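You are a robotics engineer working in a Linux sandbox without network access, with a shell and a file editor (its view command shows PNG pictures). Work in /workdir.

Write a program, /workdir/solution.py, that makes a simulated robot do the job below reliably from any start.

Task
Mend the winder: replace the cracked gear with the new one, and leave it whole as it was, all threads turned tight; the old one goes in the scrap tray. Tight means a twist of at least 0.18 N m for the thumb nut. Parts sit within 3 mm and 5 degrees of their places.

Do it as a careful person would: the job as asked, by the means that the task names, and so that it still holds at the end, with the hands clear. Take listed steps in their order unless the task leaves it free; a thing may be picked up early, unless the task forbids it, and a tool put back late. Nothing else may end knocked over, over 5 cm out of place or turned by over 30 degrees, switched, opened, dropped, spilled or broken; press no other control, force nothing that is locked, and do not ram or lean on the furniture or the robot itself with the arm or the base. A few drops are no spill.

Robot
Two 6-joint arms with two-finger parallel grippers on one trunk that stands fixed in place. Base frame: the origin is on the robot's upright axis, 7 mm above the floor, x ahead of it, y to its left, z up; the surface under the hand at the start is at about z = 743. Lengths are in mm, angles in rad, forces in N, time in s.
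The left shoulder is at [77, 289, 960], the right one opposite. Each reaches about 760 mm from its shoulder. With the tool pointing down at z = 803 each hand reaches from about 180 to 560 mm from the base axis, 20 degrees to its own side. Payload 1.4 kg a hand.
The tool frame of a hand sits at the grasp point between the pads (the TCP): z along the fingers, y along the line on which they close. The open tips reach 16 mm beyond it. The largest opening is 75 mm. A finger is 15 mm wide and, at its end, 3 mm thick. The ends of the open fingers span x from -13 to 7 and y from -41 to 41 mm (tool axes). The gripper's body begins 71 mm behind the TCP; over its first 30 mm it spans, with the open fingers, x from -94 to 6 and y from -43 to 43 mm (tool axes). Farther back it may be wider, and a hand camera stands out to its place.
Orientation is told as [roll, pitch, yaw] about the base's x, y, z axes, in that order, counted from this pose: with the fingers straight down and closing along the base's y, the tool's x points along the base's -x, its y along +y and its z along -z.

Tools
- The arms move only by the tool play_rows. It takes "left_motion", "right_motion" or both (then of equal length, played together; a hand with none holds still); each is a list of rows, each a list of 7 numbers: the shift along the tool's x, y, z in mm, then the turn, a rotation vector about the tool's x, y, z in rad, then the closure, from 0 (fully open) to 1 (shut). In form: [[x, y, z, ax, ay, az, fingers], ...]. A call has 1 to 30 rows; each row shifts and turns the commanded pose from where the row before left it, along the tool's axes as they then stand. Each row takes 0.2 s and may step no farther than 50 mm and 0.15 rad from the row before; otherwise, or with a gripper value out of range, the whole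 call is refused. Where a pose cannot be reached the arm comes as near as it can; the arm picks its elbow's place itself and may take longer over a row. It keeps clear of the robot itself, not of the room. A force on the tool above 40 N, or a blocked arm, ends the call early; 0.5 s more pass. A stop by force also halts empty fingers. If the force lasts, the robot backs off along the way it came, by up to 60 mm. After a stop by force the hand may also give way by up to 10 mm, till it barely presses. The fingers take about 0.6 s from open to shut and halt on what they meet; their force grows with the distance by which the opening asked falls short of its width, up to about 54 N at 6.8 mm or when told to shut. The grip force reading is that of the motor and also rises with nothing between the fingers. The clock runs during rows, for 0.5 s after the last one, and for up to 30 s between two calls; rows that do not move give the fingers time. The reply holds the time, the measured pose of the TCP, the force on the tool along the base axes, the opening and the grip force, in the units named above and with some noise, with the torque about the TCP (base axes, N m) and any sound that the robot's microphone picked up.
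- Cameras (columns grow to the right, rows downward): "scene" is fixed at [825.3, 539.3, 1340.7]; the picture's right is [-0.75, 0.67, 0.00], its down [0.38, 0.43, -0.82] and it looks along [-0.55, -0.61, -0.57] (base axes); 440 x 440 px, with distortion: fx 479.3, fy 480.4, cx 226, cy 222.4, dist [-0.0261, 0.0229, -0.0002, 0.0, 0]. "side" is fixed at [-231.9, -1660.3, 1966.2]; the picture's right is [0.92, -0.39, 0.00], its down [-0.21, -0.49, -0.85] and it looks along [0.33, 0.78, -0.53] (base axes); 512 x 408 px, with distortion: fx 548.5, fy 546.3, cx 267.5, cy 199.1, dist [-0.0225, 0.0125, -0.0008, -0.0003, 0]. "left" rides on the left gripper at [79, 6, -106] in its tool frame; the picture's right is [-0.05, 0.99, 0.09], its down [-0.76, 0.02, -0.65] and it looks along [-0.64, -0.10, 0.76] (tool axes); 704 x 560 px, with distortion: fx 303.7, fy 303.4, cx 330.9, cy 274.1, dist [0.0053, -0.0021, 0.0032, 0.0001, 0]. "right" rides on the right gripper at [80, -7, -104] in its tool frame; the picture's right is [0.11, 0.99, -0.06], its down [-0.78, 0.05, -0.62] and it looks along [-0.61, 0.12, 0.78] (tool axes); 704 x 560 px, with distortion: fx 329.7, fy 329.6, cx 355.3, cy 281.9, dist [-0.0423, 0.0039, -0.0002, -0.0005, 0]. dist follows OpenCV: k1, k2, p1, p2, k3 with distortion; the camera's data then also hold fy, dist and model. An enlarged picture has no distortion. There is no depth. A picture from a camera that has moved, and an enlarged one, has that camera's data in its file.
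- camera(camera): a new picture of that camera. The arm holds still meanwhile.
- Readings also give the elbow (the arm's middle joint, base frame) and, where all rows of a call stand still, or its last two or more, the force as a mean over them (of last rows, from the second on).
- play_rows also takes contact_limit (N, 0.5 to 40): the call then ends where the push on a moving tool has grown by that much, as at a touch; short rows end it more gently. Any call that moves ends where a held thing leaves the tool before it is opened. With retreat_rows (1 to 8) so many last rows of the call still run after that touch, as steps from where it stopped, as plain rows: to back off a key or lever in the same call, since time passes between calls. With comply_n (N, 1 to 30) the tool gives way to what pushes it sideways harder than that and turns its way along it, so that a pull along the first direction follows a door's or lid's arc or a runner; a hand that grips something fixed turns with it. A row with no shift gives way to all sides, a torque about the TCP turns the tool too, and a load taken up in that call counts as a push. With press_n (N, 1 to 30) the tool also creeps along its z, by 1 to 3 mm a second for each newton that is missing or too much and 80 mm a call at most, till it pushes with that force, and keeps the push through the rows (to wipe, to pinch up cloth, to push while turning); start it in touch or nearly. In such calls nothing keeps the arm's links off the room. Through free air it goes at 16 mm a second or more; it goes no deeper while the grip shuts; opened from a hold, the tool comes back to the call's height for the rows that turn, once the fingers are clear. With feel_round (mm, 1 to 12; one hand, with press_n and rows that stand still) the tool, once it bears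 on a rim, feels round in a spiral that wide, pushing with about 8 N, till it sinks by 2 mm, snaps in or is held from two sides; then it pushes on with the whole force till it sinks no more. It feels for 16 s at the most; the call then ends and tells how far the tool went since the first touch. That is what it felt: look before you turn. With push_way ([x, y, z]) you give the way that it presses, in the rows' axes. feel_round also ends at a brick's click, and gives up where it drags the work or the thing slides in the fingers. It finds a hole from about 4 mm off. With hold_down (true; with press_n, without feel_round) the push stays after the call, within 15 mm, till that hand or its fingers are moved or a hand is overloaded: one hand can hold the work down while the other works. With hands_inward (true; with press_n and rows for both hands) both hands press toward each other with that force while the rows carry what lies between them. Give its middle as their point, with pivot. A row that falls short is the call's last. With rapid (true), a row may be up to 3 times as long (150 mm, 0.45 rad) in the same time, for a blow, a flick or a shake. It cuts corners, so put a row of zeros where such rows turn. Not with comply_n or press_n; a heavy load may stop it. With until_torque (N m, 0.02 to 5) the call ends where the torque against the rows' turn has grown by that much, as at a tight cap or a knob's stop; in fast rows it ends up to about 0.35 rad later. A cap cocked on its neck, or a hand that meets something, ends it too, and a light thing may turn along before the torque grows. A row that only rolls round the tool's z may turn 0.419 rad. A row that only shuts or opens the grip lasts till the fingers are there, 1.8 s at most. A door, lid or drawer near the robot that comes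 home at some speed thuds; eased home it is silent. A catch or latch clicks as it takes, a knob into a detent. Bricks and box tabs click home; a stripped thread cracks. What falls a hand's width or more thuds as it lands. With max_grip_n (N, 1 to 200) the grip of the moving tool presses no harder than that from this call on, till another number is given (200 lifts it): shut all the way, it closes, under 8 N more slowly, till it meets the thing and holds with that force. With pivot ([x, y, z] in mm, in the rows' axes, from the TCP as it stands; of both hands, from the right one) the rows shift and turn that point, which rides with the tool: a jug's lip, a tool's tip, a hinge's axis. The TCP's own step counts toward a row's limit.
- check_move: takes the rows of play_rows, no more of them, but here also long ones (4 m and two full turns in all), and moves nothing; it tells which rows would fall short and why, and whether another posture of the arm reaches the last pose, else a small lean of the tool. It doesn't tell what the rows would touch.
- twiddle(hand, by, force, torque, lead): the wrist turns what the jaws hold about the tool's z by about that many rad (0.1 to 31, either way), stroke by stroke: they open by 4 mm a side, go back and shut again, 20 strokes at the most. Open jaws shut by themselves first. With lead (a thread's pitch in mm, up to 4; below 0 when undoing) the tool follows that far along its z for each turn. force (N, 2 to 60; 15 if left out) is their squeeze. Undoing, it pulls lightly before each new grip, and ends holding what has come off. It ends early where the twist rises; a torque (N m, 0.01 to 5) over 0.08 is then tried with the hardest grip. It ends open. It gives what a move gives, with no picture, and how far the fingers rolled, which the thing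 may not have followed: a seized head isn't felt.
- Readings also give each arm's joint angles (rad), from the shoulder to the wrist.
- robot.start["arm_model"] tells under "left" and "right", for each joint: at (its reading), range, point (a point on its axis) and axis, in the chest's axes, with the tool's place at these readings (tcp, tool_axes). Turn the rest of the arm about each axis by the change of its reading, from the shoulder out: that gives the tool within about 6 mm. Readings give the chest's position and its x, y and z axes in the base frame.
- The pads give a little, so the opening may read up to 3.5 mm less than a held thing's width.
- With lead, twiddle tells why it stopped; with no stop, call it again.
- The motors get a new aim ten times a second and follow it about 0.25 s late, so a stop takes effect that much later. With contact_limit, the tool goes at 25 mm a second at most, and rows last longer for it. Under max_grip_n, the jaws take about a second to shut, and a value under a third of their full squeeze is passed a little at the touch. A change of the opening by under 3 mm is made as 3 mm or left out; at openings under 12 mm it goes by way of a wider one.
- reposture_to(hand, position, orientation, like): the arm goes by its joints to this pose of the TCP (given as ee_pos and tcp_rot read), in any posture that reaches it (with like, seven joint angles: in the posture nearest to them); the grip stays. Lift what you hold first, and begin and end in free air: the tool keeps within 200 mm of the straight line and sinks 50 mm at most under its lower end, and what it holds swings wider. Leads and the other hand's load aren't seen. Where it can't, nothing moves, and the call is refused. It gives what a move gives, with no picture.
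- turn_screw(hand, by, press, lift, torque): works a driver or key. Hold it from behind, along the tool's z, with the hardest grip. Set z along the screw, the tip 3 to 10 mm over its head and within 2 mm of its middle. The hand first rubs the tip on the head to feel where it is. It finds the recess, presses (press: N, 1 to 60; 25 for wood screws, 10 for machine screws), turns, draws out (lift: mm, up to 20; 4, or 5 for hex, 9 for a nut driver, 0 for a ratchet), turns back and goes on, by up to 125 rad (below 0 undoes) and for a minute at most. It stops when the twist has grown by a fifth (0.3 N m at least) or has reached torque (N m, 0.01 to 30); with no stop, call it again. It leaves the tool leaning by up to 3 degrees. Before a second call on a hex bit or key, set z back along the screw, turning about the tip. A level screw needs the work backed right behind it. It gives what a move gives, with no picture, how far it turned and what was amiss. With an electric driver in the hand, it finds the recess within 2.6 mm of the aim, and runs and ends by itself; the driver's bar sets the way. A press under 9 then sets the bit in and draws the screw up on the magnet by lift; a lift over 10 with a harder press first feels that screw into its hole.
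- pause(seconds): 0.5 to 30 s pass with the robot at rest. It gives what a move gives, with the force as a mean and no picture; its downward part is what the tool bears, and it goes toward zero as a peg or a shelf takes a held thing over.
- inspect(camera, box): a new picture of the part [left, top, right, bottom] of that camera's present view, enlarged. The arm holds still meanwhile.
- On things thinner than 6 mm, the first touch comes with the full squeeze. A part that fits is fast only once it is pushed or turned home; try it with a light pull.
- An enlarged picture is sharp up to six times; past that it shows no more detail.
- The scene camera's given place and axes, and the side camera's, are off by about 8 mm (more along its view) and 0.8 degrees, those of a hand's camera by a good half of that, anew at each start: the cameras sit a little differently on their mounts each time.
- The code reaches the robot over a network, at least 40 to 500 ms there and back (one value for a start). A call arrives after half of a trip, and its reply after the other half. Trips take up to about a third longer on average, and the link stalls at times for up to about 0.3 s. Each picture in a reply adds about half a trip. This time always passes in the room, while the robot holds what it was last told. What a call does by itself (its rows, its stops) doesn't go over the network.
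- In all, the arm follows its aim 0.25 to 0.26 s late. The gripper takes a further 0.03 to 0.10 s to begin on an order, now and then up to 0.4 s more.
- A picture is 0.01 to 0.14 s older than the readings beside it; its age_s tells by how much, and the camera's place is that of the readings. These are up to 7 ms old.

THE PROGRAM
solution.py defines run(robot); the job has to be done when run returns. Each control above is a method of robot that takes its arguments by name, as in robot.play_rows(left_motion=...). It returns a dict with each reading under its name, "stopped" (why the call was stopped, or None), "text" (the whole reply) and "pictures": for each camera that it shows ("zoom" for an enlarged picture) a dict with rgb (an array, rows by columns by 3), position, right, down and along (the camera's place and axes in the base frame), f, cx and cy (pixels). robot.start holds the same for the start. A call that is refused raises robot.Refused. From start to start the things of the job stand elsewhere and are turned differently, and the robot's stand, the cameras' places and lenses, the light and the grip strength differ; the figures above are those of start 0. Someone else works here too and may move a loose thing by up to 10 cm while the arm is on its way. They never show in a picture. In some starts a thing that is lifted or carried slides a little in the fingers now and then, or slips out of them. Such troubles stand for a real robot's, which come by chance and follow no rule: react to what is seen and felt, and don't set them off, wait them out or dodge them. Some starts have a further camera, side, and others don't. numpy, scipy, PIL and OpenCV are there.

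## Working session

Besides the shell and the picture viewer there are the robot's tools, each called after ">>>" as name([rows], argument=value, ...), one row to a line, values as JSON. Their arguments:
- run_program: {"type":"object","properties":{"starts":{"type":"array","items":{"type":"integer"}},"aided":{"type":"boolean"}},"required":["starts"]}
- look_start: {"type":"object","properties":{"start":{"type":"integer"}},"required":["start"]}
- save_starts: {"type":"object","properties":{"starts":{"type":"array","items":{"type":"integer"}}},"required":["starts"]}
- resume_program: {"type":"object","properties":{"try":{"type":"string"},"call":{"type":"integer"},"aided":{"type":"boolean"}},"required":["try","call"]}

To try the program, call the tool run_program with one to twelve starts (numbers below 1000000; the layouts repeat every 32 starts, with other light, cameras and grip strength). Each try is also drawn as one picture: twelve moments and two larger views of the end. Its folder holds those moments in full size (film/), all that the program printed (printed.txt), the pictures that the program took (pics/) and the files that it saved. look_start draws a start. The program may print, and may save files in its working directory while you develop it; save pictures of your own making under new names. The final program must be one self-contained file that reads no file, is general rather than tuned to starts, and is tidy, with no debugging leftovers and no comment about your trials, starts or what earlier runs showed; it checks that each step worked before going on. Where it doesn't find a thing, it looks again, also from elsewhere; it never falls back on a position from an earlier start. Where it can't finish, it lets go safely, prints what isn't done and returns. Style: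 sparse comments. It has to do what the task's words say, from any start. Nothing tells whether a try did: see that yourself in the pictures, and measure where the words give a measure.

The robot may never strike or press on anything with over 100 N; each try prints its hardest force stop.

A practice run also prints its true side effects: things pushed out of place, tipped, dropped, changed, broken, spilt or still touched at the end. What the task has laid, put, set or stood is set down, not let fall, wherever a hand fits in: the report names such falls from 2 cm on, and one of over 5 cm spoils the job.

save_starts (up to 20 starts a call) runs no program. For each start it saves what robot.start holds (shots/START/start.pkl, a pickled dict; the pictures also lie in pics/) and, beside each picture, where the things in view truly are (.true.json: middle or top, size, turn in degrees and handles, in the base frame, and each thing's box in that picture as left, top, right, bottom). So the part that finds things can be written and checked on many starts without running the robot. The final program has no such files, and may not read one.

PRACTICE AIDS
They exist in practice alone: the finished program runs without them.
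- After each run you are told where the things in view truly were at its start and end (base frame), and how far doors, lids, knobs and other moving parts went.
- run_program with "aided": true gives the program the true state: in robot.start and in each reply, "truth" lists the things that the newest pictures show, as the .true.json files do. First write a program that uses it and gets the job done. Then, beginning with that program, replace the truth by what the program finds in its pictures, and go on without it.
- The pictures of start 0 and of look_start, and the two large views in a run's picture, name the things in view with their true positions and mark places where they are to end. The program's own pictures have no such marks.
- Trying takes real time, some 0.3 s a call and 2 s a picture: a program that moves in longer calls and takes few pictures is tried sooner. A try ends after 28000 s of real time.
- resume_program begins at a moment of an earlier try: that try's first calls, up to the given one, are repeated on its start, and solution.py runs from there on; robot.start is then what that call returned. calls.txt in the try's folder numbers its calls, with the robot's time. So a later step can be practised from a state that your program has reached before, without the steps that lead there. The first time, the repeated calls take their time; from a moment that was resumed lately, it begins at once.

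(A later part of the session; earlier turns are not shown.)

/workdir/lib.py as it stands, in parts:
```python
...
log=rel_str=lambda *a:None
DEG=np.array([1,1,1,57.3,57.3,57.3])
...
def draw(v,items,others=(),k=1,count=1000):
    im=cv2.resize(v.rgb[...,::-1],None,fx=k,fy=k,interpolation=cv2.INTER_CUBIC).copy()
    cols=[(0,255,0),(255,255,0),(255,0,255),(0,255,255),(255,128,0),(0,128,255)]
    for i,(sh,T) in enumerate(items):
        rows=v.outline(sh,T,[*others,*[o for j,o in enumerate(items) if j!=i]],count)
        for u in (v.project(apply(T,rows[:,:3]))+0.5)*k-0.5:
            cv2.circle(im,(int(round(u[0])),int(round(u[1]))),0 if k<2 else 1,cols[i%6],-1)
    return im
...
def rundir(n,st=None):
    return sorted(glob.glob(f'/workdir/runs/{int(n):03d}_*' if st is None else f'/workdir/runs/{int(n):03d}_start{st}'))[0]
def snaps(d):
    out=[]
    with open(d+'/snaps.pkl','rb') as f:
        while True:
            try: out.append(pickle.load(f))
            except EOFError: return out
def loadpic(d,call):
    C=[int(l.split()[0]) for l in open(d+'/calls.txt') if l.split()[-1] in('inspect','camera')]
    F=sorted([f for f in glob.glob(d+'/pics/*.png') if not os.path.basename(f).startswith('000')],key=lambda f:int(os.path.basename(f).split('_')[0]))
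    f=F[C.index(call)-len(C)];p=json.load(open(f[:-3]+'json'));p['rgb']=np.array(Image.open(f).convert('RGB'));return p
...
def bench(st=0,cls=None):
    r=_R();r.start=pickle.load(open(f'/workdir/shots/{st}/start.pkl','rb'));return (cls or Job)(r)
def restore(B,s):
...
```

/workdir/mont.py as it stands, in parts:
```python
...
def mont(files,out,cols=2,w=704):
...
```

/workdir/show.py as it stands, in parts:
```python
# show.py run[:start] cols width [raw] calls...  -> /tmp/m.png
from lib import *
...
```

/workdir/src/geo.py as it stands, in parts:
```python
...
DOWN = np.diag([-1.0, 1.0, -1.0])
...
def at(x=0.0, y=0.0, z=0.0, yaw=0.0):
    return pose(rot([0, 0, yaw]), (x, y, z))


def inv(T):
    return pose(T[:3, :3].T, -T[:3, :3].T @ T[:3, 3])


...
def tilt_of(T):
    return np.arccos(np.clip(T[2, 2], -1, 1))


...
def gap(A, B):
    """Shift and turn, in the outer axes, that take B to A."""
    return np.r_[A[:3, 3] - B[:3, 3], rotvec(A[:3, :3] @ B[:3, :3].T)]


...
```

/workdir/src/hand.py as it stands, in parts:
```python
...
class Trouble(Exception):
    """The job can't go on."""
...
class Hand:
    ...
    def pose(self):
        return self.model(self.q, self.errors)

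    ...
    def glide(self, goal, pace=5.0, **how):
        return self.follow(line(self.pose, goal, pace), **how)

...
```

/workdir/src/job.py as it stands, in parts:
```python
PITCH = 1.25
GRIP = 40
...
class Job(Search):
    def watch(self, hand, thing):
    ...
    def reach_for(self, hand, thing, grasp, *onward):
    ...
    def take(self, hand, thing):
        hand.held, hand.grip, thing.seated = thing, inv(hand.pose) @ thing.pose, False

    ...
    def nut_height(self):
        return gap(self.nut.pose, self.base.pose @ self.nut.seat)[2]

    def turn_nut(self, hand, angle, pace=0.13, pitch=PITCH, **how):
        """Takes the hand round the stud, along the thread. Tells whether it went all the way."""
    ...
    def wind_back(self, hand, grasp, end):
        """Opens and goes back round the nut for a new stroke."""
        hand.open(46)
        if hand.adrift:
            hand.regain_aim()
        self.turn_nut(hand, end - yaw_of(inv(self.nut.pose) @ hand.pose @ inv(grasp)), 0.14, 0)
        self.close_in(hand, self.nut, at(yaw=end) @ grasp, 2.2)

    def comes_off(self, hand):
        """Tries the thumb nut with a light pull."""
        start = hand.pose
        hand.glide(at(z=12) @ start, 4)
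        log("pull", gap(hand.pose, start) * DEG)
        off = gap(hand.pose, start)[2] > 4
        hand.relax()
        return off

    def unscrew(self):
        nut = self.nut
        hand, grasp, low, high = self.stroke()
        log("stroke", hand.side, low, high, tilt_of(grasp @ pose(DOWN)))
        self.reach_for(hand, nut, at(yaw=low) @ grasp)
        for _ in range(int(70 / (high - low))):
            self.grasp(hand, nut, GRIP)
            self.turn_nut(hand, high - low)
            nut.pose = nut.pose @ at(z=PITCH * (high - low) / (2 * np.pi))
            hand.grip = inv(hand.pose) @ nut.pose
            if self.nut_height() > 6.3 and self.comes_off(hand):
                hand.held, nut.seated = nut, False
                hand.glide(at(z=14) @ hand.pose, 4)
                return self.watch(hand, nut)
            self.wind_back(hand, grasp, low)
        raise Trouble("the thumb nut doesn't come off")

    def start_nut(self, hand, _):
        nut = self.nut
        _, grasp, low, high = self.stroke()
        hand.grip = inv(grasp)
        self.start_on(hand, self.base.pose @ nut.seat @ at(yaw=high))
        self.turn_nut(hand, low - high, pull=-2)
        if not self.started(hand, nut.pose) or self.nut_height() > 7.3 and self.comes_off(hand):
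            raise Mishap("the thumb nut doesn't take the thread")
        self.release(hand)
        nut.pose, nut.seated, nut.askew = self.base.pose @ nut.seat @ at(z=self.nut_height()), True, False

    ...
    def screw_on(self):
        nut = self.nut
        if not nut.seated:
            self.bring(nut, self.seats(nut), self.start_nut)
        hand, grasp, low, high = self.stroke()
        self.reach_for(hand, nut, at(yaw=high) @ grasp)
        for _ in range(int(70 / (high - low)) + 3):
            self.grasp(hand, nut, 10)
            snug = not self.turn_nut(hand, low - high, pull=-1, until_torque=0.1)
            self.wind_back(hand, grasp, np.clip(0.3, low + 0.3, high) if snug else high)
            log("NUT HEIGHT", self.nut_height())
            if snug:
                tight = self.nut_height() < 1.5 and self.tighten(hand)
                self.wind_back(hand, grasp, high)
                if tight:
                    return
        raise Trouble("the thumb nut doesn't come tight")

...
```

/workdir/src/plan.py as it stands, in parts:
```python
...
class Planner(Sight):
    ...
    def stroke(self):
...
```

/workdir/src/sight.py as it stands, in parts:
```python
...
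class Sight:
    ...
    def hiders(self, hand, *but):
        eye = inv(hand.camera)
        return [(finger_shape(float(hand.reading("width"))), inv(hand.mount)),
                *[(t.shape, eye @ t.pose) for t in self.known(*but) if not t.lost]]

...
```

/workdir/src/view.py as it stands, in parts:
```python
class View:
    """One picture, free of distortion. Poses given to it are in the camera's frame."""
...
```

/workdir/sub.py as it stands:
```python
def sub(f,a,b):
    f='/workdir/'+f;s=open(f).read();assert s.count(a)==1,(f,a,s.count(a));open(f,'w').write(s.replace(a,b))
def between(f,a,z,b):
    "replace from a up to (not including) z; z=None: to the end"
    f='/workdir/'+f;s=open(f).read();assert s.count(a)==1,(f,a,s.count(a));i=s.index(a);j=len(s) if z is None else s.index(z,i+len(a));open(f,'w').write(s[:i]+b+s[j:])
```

```bash
cd /workdir && cat > /tmp/e.py <<'E'
from sub import *
between('src/job.py','    def comes_off(','    def start_nut(','''    def comes_off(self, hand):
        """Tries the held thumb nut with a light pull."""
        start, height = hand.pose, self.nut_height()
        hand.glide(at(z=13) @ start, 4)
        self.watch(hand, self.nut)
        log("pull", gap(hand.pose, start) * DEG, height, self.nut_height())
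        off = self.nut_height() > height + 3
        hand.glide(at(z=26 * off) @ start, 4)
        return off

    def unscrew(self):
        nut = self.nut
        hand, grasp, low, high = self.stroke()
        log("stroke", hand.side, low, high, tilt_of(grasp @ pose(DOWN)))
        rise = PITCH * (high - low) / (2 * np.pi)
        self.reach_for(hand, nut, at(yaw=low) @ grasp)
        for risen in np.arange(rise, 14, rise):
            self.grasp(hand, nut, GRIP)
            self.turn_nut(hand, high - low)
            nut.pose = on_stud = nut.pose @ at(z=rise)
            if max(risen, self.nut_height()) > 6.5:
                self.take(hand, nut)
                try:
                    nut.seated = not self.comes_off(hand)
                except Mishap:
                    nut.seated = self.nut_height() < 11
                if not nut.seated:
                    return self.watch(hand, nut)
                hand.held, nut.pose = None, on_stud
            self.wind_back(hand, grasp, low)
        raise Trouble("the thumb nut doesn't come off")

''')
sub('src/job.py','self.nut_height() < 1.5 and','self.nut_height() < 2.5 and')
E
./py /tmp/e.py; cat > /tmp/t7.py <<'E'
from lib import *
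ims=[]
for st,c in ((128,212),(128,273),(128,384),(132,292),(134,236),(143,263),(131,257),(129,251)):
    d=rundir(27,st);B=bench(st%32)
    s=[s for s in snaps(d) if s['call']>=c][0];h=restore(B,s);v=View(loadpic(d,c));t=B.bridge
    im=draw(v,[(t.shape,inv(h.camera)@t.pose)],B.hiders(h,t),k=2,count=400);cv2.putText(im,f'{st}:{c}',(10,50),0,2,(0,255,255),3);ims.append(im)
mont(ims,'/tmp/m.png',4,480)
E
./py /tmp/t7.py
```

```text
(no output)
```

View /tmp/m.png

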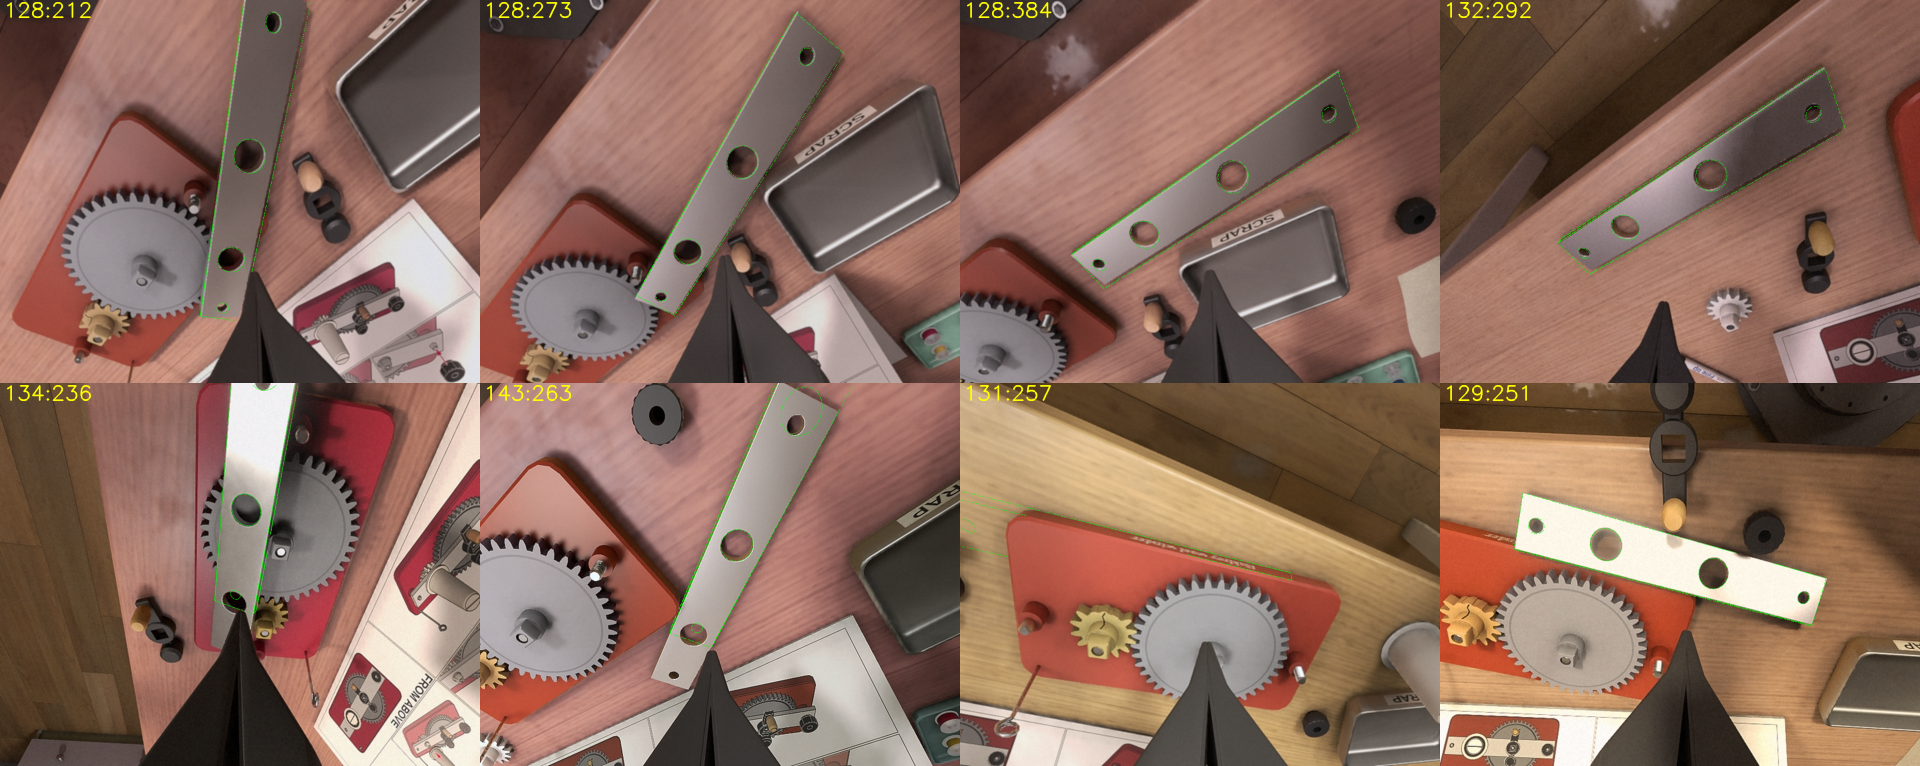

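```bash
cd /workdir && wc -l src/* && cat build.sh
```

```text
   82 src/dev.py
   80 src/geo.py
  209 src/hand.py
  432 src/job.py
   59 src/kin.py
   77 src/mesh.py
  230 src/plan.py
  269 src/search.py
   75 src/shapes.py
  186 src/sight.py
   83 src/things.py
  197 src/view.py
 1979 total
#!/bin/bash
# build.sh            -> final program (log lines stripped);  build.sh exp/x.py -> dev build with that run()
cd /workdir/src
cat geo.py kin.py mesh.py view.py shapes.py hand.py things.py sight.py plan.py search.py job.py > ../solution.py
cd ..
if [ -n "$1" ]; then cat src/dev.py "$@" >> solution.py; else sed -i -E '/^ +log\(/d' solution.py; fi
python3 -m py_compile solution.py && wc -l solution.py
```

```bash
cd /workdir && cat src/job.py
```

```text
PITCH = 1.25
GRIP = 40
TIGHT = 0.18


class Job(Search):
    def watch(self, hand, thing):
        point = apply(thing.pose, (0, 0, min(thing.high[2] / 2, 25)))
        if self.look(hand, thing, point) or self.look(hand, thing, point, 2 * thing.radius + 30, 20):
            return
        if thing is hand.held:
            self.spot_in_hand(hand)
            raise Mishap(f"the {thing.name} slid in the fingers")
        raise Mishap(f"the {thing.name} isn't seen", None if thing.seated else thing)

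    def reach_for(self, hand, thing, grasp, *onward):
        def hover():
            self.use(hand)
            hand.closure = 1 - thing.jaws.opening / 75
            self.travel(hand, thing.pose @ grasp, True)

        hover()
        self.take_stock(thing.middle, *onward)
        hover()
        self.travel(hand, thing.pose @ grasp)
        self.close_in(hand, thing, grasp)

    def close_in(self, hand, thing, grasp, slack=1.5):
        for k in range(6):
            self.watch(hand, thing)
            miss = gap(hand.pose, thing.pose @ grasp)
            log("reach miss", miss * DEG)
            if max(np.linalg.norm(miss[:2]), abs(miss[2])) < slack + 0.15 * k * k:
                return
            hand.settle(thing.pose @ grasp, max(miss[2], 12), learn=True)
        hand.balked.append(thing.pose @ grasp)
        raise Mishap(f"the fingers don't get round the {thing.name}")

    def grasp(self, hand, thing, force):
        if not -5 < hand.shut(force) - thing.jaws.width < 4:
            hand.open(thing.jaws.opening)
            hand.balked.append(hand.pose)
            raise Mishap(f"the fingers missed the {thing.name}")

    def take(self, hand, thing):
        hand.held, hand.grip, thing.seated = thing, inv(hand.pose) @ thing.pose, False

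    def lift(self, hand, height):
        goal = at(z=height) @ hand.pose
        for pull in (0, 4, 10, 18, 26):
            hand.glide(goal, 4, pull=pull)
            log("lift", pull, gap(goal, hand.pose) * DEG)
            if gap(goal, hand.pose)[2] < 12:
                return
        thing = hand.held
        hand.glide(at(z=-height) @ goal, 4)
        self.release(hand)
        raise Mishap(f"the {thing.name} doesn't come free")

    def pick(self, thing, plan):
        thing.jaws = plan.jaws
        self.reach_for(plan.hand, thing, plan.grasp, plan.goal[:3, 3])
        self.grasp(plan.hand, thing, GRIP)
        self.take(plan.hand, thing)
        self.lift(plan.hand, 18 + thing.depth * (thing.bottom(thing.pose) > self.table + 15))
        self.watch(plan.hand, thing)
        if thing is self.new and not thing.fallen:
            self.square_up(plan.hand, thing)
            self.take(plan.hand, thing)

    def release(self, hand):
        thing, hand.held = hand.held, None
        hand.relax()
        hand.open(thing.jaws.opening)

    def set_down(self, hand, goal):
        thing = hand.held
        self.travel(hand, goal @ inv(hand.grip))
        self.watch(hand, thing)
        bare, self.bare = self.bare, self.bare & (Terrain([thing], 0, 4).grid == 0)
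        for push in (5, 9):
            hand.settle(at(z=1) @ goal @ inv(hand.grip), gap(thing.pose, goal)[2], push=push)
            log("set down", gap(thing.pose, goal) * DEG)
            self.watch(hand, thing)
            if gap(thing.pose, goal)[2] < push - 1:
                break
        else:
            raise Mishap(f"something is in the way of the {thing.name}")
        self.bare = bare
        self.release(hand)
        thing.pose = at(*thing.pose[:2, 3], thing.bottom(thing.pose), yaw_of(thing.pose))
        thing.askew = thing.fallen = False
        if tilt_of(goal) > thing.steady:
            thing.pose, thing.askew, thing.fallen = goal, True, True
        self.travel(hand, hand.pose)
        self.watch(hand, thing)

    def scrap(self, hand, goal):
        place = inv(self.tray.pose) @ goal
        self.travel(hand, goal @ inv(hand.grip))
        self.watch(hand, self.tray)
        self.set_down(hand, self.tray.pose @ place)

    def seat_near(self, thing, T):
        if thing is self.nut:
            return at(*(self.base.pose @ thing.seat)[:3, 3], yaw_of(T))
        return min(self.seats(thing), key=lambda seat: abs(yaw_of(inv(seat) @ T)))

    def line_up(self, hand, goal, height):
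        """Comes down to this height over the seat until the held part arrives true. Returns the tool's aim."""
        thing, free = hand.held, height > hand.held.depth
        for k in range(6 if free else 3):
            target = at(z=height) @ self.seat_near(thing, goal)
            hand.settle(target @ inv(hand.grip), 12 if free else 3, learn=free)
            self.watch(hand, thing)
            target = at(z=height) @ self.seat_near(thing, goal)
            miss = gap(thing.pose, target)
            log("line up", miss * DEG, (hand.friction * 1e3).round(), (hand.bias * 1e3).round())
            if np.linalg.norm(miss * (1, 1, 0.2, 20, 20, max(thing.high[0], 20) * bool(thing.period))) < 0.8 + 0.1 * k:
                break
        return target @ inv(hand.grip)

    def started(self, hand, goal):
        thing = hand.held
        hand.loosen(thing.middle, 0.3, 0.002)
        self.watch(hand, thing)
        miss = gap(thing.pose, self.seat_near(thing, goal))
        log("START ON", thing.name, miss * DEG, hand.reading("ft_force"))
        sunk, aside = (0.3, 1.6) if thing is self.nut else (3, 2)
        return miss[2] < thing.depth - sunk and np.linalg.norm(miss[:2]) < aside

    def start_on(self, hand, goal):
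        """Gets the held part started on its shaft, feeling round for it if it lands beside."""
        thing = hand.held
        for _ in range(3):
            self.travel(hand, self.seat_near(thing, goal) @ inv(hand.grip))
            self.watch(hand, thing)
            aim = self.line_up(hand, goal, thing.depth + 3)
            hand.settle(aim, 12, min(14, thing.depth + 2))
            if self.started(hand, goal):
                return
            hand.feel_round(at(z=-4) @ aim, 9, 3)
            if self.started(hand, goal):
                return
        raise Mishap(f"the {thing.name} doesn't go on")

    def push_home(self, hand, goal):
        thing = hand.held
        for push, turn in ((0, 0), (2, 0.04), (2, -0.04), (4, 0.1), (4, -0.1), (15, 0)):
            seat = self.seat_near(thing, goal)
            if turn:
                turn *= 0.2 if thing is self.bridge else 1
                hand.feel_round(seat @ at(z=gap(thing.pose, seat)[2] - 2, yaw=turn) @ inv(hand.grip), 7, push)
            hand.glide(seat @ at(z=-5, yaw=turn) @ inv(hand.grip), 3, pull=-push)
            hand.loosen(thing.middle, 0.3 + push / 4, 0.002 + push / 400)
            self.watch(hand, thing)
            log("push home", push, turn, gap(thing.pose, seat) * DEG, hand.reading("ft_force"))
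            if gap(thing.pose, seat)[2] < 1.5:
                return
        self.lift(hand, thing.depth + 18 - gap(thing.pose, seat)[2])
        raise Mishap(f"the {thing.name} doesn't go home")

    def fit(self, hand, goal):
        thing = hand.held
        self.start_on(hand, goal)
        if thing is self.new:
            self.line_up(hand, goal, 13)
        self.push_home(hand, goal)
        self.release(hand)
        self.travel(hand, hand.pose)
        thing.pose, thing.askew = self.seat_near(thing, goal), False
        seen = self.look(hand, thing) or self.look(hand, thing, radius=2 * thing.radius + 30)
        seat = self.seat_near(thing, goal)
        log("FITTED", thing.name, gap(thing.pose, seat) * DEG)
        if not seen or np.linalg.norm(gap(thing.pose, seat)[:3]) > 2.5:
            thing.askew = True
            raise Mishap(f"the {thing.name} doesn't sit right", None if seen else thing)
        thing.pose, thing.seated = at(*seat[:3, 3], yaw_of(thing.pose)), True

    def move(self, thing, plan):
        if plan.hand.held is not thing:
            self.pick(thing, plan)
        self.set_down(plan.hand, plan.goal)

    def parking(self, thing):
        """A plan to stand the thing on the table; what is held already may be let go at a slight tilt."""
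        tilts = [(0, 0), *circle(0.25, n=8)] if self.holder(thing) else [(0, 0)]
        return next((p for tilt in tilts for p in self.spots(thing, stance=pose(rot([*tilt, 0])))), None)

    def park(self, thing):
        for _ in range(3):
            plan = self.parking(thing)
            if plan:
                return self.move(thing, plan)
            self.make_room(thing, [])
        raise Trouble(f"there is no room for the {thing.name}")

    def set_upright(self, thing):
        """Tips a fallen part up as far as the hand can, or else lays it so that it can."""
        for _ in range(4):
            tilt, R = tilt_of(thing.pose), thing.pose[:3, :3]
            rests = [*np.arange(0, thing.steady, 0.18), min(tilt, 2.15)]
            turns = [pose(rot(unit(np.cross(R[:, 2], (0, 0, 1))) * (tilt - rest)) @ R) for rest in rests]
            plan = next((p for T in turns for p in self.spots(thing, stance=T)), None)
            log("upright", tilt, plan and (tilt_of(plan.goal), tilt_of(plan.grasp @ pose(DOWN))))
            if plan:
                self.move(thing, plan)
            else:
                self.make_room(thing, [])
            if not thing.fallen:
                return
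        raise Trouble(f"the {thing.name} can't be stood up")

    def make_room(self, thing, goals):
        """Stands elsewhere the part that is most in the way of this one."""
        def ways(other):
            with self.without(other):
                holds = self.holds(thing)
                return bool(self.direct(thing, goals, holds)), bool(self.parking(thing)), len(holds)

        other = thing if self.holder(thing) else max([thing, *filter(self.stands, self.parts)], key=ways)
        plan = self.parking(other)
        if not plan:
            raise Trouble(f"there is no room to move the {thing.name}")
        self.move(other, plan)

    def bring(self, thing, goals, put):
        """Takes the thing to one of the goals, by way of the table if no one grasp serves."""
        for _ in range(7):
            plan = self.direct(thing, goals, self.holds(thing))
            if plan and plan.hand.held is thing:
                return put(plan.hand, plan.goal)
            if plan:
                self.pick(thing, plan)
                continue
            spots = self.spots(thing, (thing.pose[:3, 3] + goals[0][:3, 3]) / 2)
            stop = next((p for p in spots if self.direct(thing, goals, self.options(thing, p.goal))), None)
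            if stop:
                self.move(thing, stop)
            elif plan := self.direct(thing, goals, self.holds(thing, True)):
                self.pick(thing, plan)
            else:
                self.make_room(thing, goals)
        raise Trouble(f"the {thing.name} doesn't get within reach of its place")

    def take_off(self, thing):
        if thing is self.nut and thing.seated:
            self.unscrew()
        if not self.stands(thing):
            self.park(thing)

    def scrap_old(self):
        if not self.scrapped():
            self.bring(self.old, [self.tray.pose @ at(z=TRAY_FLOOR, yaw=k * np.pi / 4) for k in range(8)], self.scrap)
        if not self.scrapped():
            raise Mishap("the cracked gear isn't in the tray")

    def refit(self, thing):
        self.bring(thing, self.seats(thing), self.fit)

    def nut_height(self):
        return gap(self.nut.pose, self.base.pose @ self.nut.seat)[2]

    def turn_nut(self, hand, angle, pace=0.13, pitch=PITCH, **how):
        """Takes the hand round the stud, along the thread. Tells whether it went all the way."""
        start, axis = hand.pose, apply(self.base.pose, self.nut.seat[:3, 3])
        step = np.array([0, 0, pitch / (2 * np.pi), 0, 0, 1])
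        done = hand.follow([nudge(start, a * step, axis) for a in np.linspace(0, angle, int(abs(angle) / pace) + 2)[1:]], **how)
        log("turn", round(angle, 2), done, gap(hand.pose, start)[:3], round(yaw_of(hand.pose @ inv(start)), 3), hand.reading("ft_torque"), hand.reading("ft_force"))
        hand.loosen(axis, 0.3, 0.003)
        return done

    def wind_back(self, hand, grasp, end):
        """Opens and goes back round the nut for a new stroke."""
        hand.open(46)
        if hand.adrift:
            hand.regain_aim()
        self.turn_nut(hand, end - yaw_of(inv(self.nut.pose) @ hand.pose @ inv(grasp)), 0.14, 0)
        self.close_in(hand, self.nut, at(yaw=end) @ grasp, 2.2)

    def comes_off(self, hand):
        """Tries the held thumb nut with a light pull."""
        start, height = hand.pose, self.nut_height()
        hand.glide(at(z=13) @ start, 4)
        self.watch(hand, self.nut)
        log("pull", gap(hand.pose, start) * DEG, height, self.nut_height())
        off = self.nut_height() > height + 3
        hand.glide(at(z=26 * off) @ start, 4)
        return off

    def unscrew(self):
        nut = self.nut
        hand, grasp, low, high = self.stroke()
        log("stroke", hand.side, low, high, tilt_of(grasp @ pose(DOWN)))
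        rise = PITCH * (high - low) / (2 * np.pi)
        self.reach_for(hand, nut, at(yaw=low) @ grasp)
        for risen in np.arange(rise, 14, rise):
            self.grasp(hand, nut, GRIP)
            self.turn_nut(hand, high - low)
            nut.pose = on_stud = nut.pose @ at(z=rise)
            if max(risen, self.nut_height()) > 6.5:
                self.take(hand, nut)
                try:
                    nut.seated = not self.comes_off(hand)
                except Mishap:
                    nut.seated = self.nut_height() < 11
                if not nut.seated:
                    return self.watch(hand, nut)
                hand.held, nut.pose = None, on_stud
            self.wind_back(hand, grasp, low)
        raise Trouble("the thumb nut doesn't come off")

    def start_nut(self, hand, _):
        nut = self.nut
        _, grasp, low, high = self.stroke()
        hand.grip = inv(grasp)
        self.start_on(hand, self.base.pose @ nut.seat @ at(yaw=high))
        self.turn_nut(hand, low - high, pull=-2)
        if not self.started(hand, nut.pose) or self.nut_height() > 7.3 and self.comes_off(hand):
            raise Mishap("the thumb nut doesn't take the thread")
        self.release(hand)
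        nut.pose, nut.seated, nut.askew = self.base.pose @ nut.seat @ at(z=self.nut_height()), True, False

    def twist(self, hand, steps, press=0.0, limit=np.inf):
        """Turns the hand on round the stud in small steps, up to a limit of the twist. Returns the twist."""
        start, axis, twists = hand.pose, self.nut.pose[:3, 3], [0.0]
        while len(twists) <= steps and np.mean(twists[-3:]) < limit:
            goal = nudge(start, np.r_[0, 0, 0, 0, 0, -0.015 * len(twists)], axis)
            hand.play([hand.joints(goal) + hand.lead(0, -press)] * 3)
            twists.append(hand.reading("ft_torque")[2])
        log("TWIST", np.array(twists), round(yaw_of(hand.pose @ inv(start)), 3), gap(hand.pose, start)[:3], hand.reading("ft_force"))
        return np.mean(twists[-3:])

    def tighten(self, hand):
        """Tells whether the twist, less that of the empty hand, got well past the mark. The press keeps the winder still."""
        idle = max(self.twist(hand, 8), 0.05)
        self.grasp(hand, self.nut, 200)
        twist = self.twist(hand, 30, 10, idle + 1.9 * TIGHT) - idle
        hand.relax()
        hand.loosen(self.nut.middle, 1, 0.03)
        return twist > 1.4 * TIGHT

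    def screw_on(self):
        nut = self.nut
        if not nut.seated:
            self.bring(nut, self.seats(nut), self.start_nut)
        hand, grasp, low, high = self.stroke()
        self.reach_for(hand, nut, at(yaw=high) @ grasp)
        for _ in range(int(70 / (high - low)) + 3):
            self.grasp(hand, nut, 10)
            snug = not self.turn_nut(hand, low - high, pull=-1, until_torque=0.1)
            self.wind_back(hand, grasp, np.clip(0.3, low + 0.3, high) if snug else high)
            log("NUT HEIGHT", self.nut_height())
            if snug:
                tight = self.nut_height() < 2.5 and self.tighten(hand)
                self.wind_back(hand, grasp, high)
                if tight:
                    return
        raise Trouble("the thumb nut doesn't come tight")

    def check_all(self):
        self.take_stock(self.tray.middle)
        self.scrap_old()
        for thing in (self.nut, self.bridge, self.crank, self.cone):
            eyes = chain((h for h in self.hands if self.in_sight(h, thing)), self.lookouts(self.base.middle))
            if not any(self.look(hand, thing) for hand in eyes):
                raise Trouble(f"the {thing.name} isn't seen in its place")

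    def clear_hands(self):
        for hand in self.hands:
            if hand.held:
                self.park(hand.held)
            elif hand.closure == 1:
                hand.relax()
                hand.open(hand.reading("width") + 20)
        for hand in self.hands:
            self.rest(hand)

    def let_go(self):
        """Lowers what a hand still holds until it rests on something, and opens."""
        for hand in self.hands:
            if hand.held:
                hand.glide(at(z=self.table - 5 - hand.held.pose[2, 3]) @ hand.pose, contact_limit=12)
                self.release(hand)
                hand.glide(at(z=90) @ hand.pose)

    def persist(self, step, *things):
        for tries_left in range(6, -1, -1):
            try:
                for thing in self.things:
                    if thing.lost:
                        self.find(thing)
                for thing in self.parts:
                    if thing.fallen and not (thing is self.old and self.scrapped()):
                        self.set_upright(thing)
                return step(*things)
            except (Mishap, self.robot.Refused) as mishap:
                log("MISHAP", mishap)
                if not tries_left:
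                    raise Trouble(mishap) from mishap

    def steps(self):
        return [("find the winder", self.survey),
                ("take off the cone", self.take_off, self.cone),
                ("take off the crank", self.take_off, self.crank),
                ("take off the thumb nut", self.take_off, self.nut),
                ("take off the bridge", self.take_off, self.bridge),
                ("put the cracked gear in the scrap tray", self.scrap_old),
                ("fit the new gear", self.refit, self.new),
                ("put back the bridge", self.refit, self.bridge),
                ("screw on the thumb nut", self.screw_on),
                ("put back the crank", self.refit, self.crank),
                ("put back the cone", self.refit, self.cone),
                ("check the work", self.check_all),
                ("take the hands clear", self.clear_hands)]


def run(robot):
    job = Job(robot)
    steps = job.steps()
    for k, (_, *step) in enumerate(steps):
        try:
            job.persist(*step)
        except Trouble as trouble:
            print(f"Stopped because {trouble}. Not done: {', '.join(name for name, *_ in steps[k:-1])}.")
            for way_out in (job.clear_hands, job.let_go):
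                with suppress(Trouble, robot.Refused):
                    way_out()
            return
    print("The winder is mended and the cracked gear lies in the scrap tray.")
```

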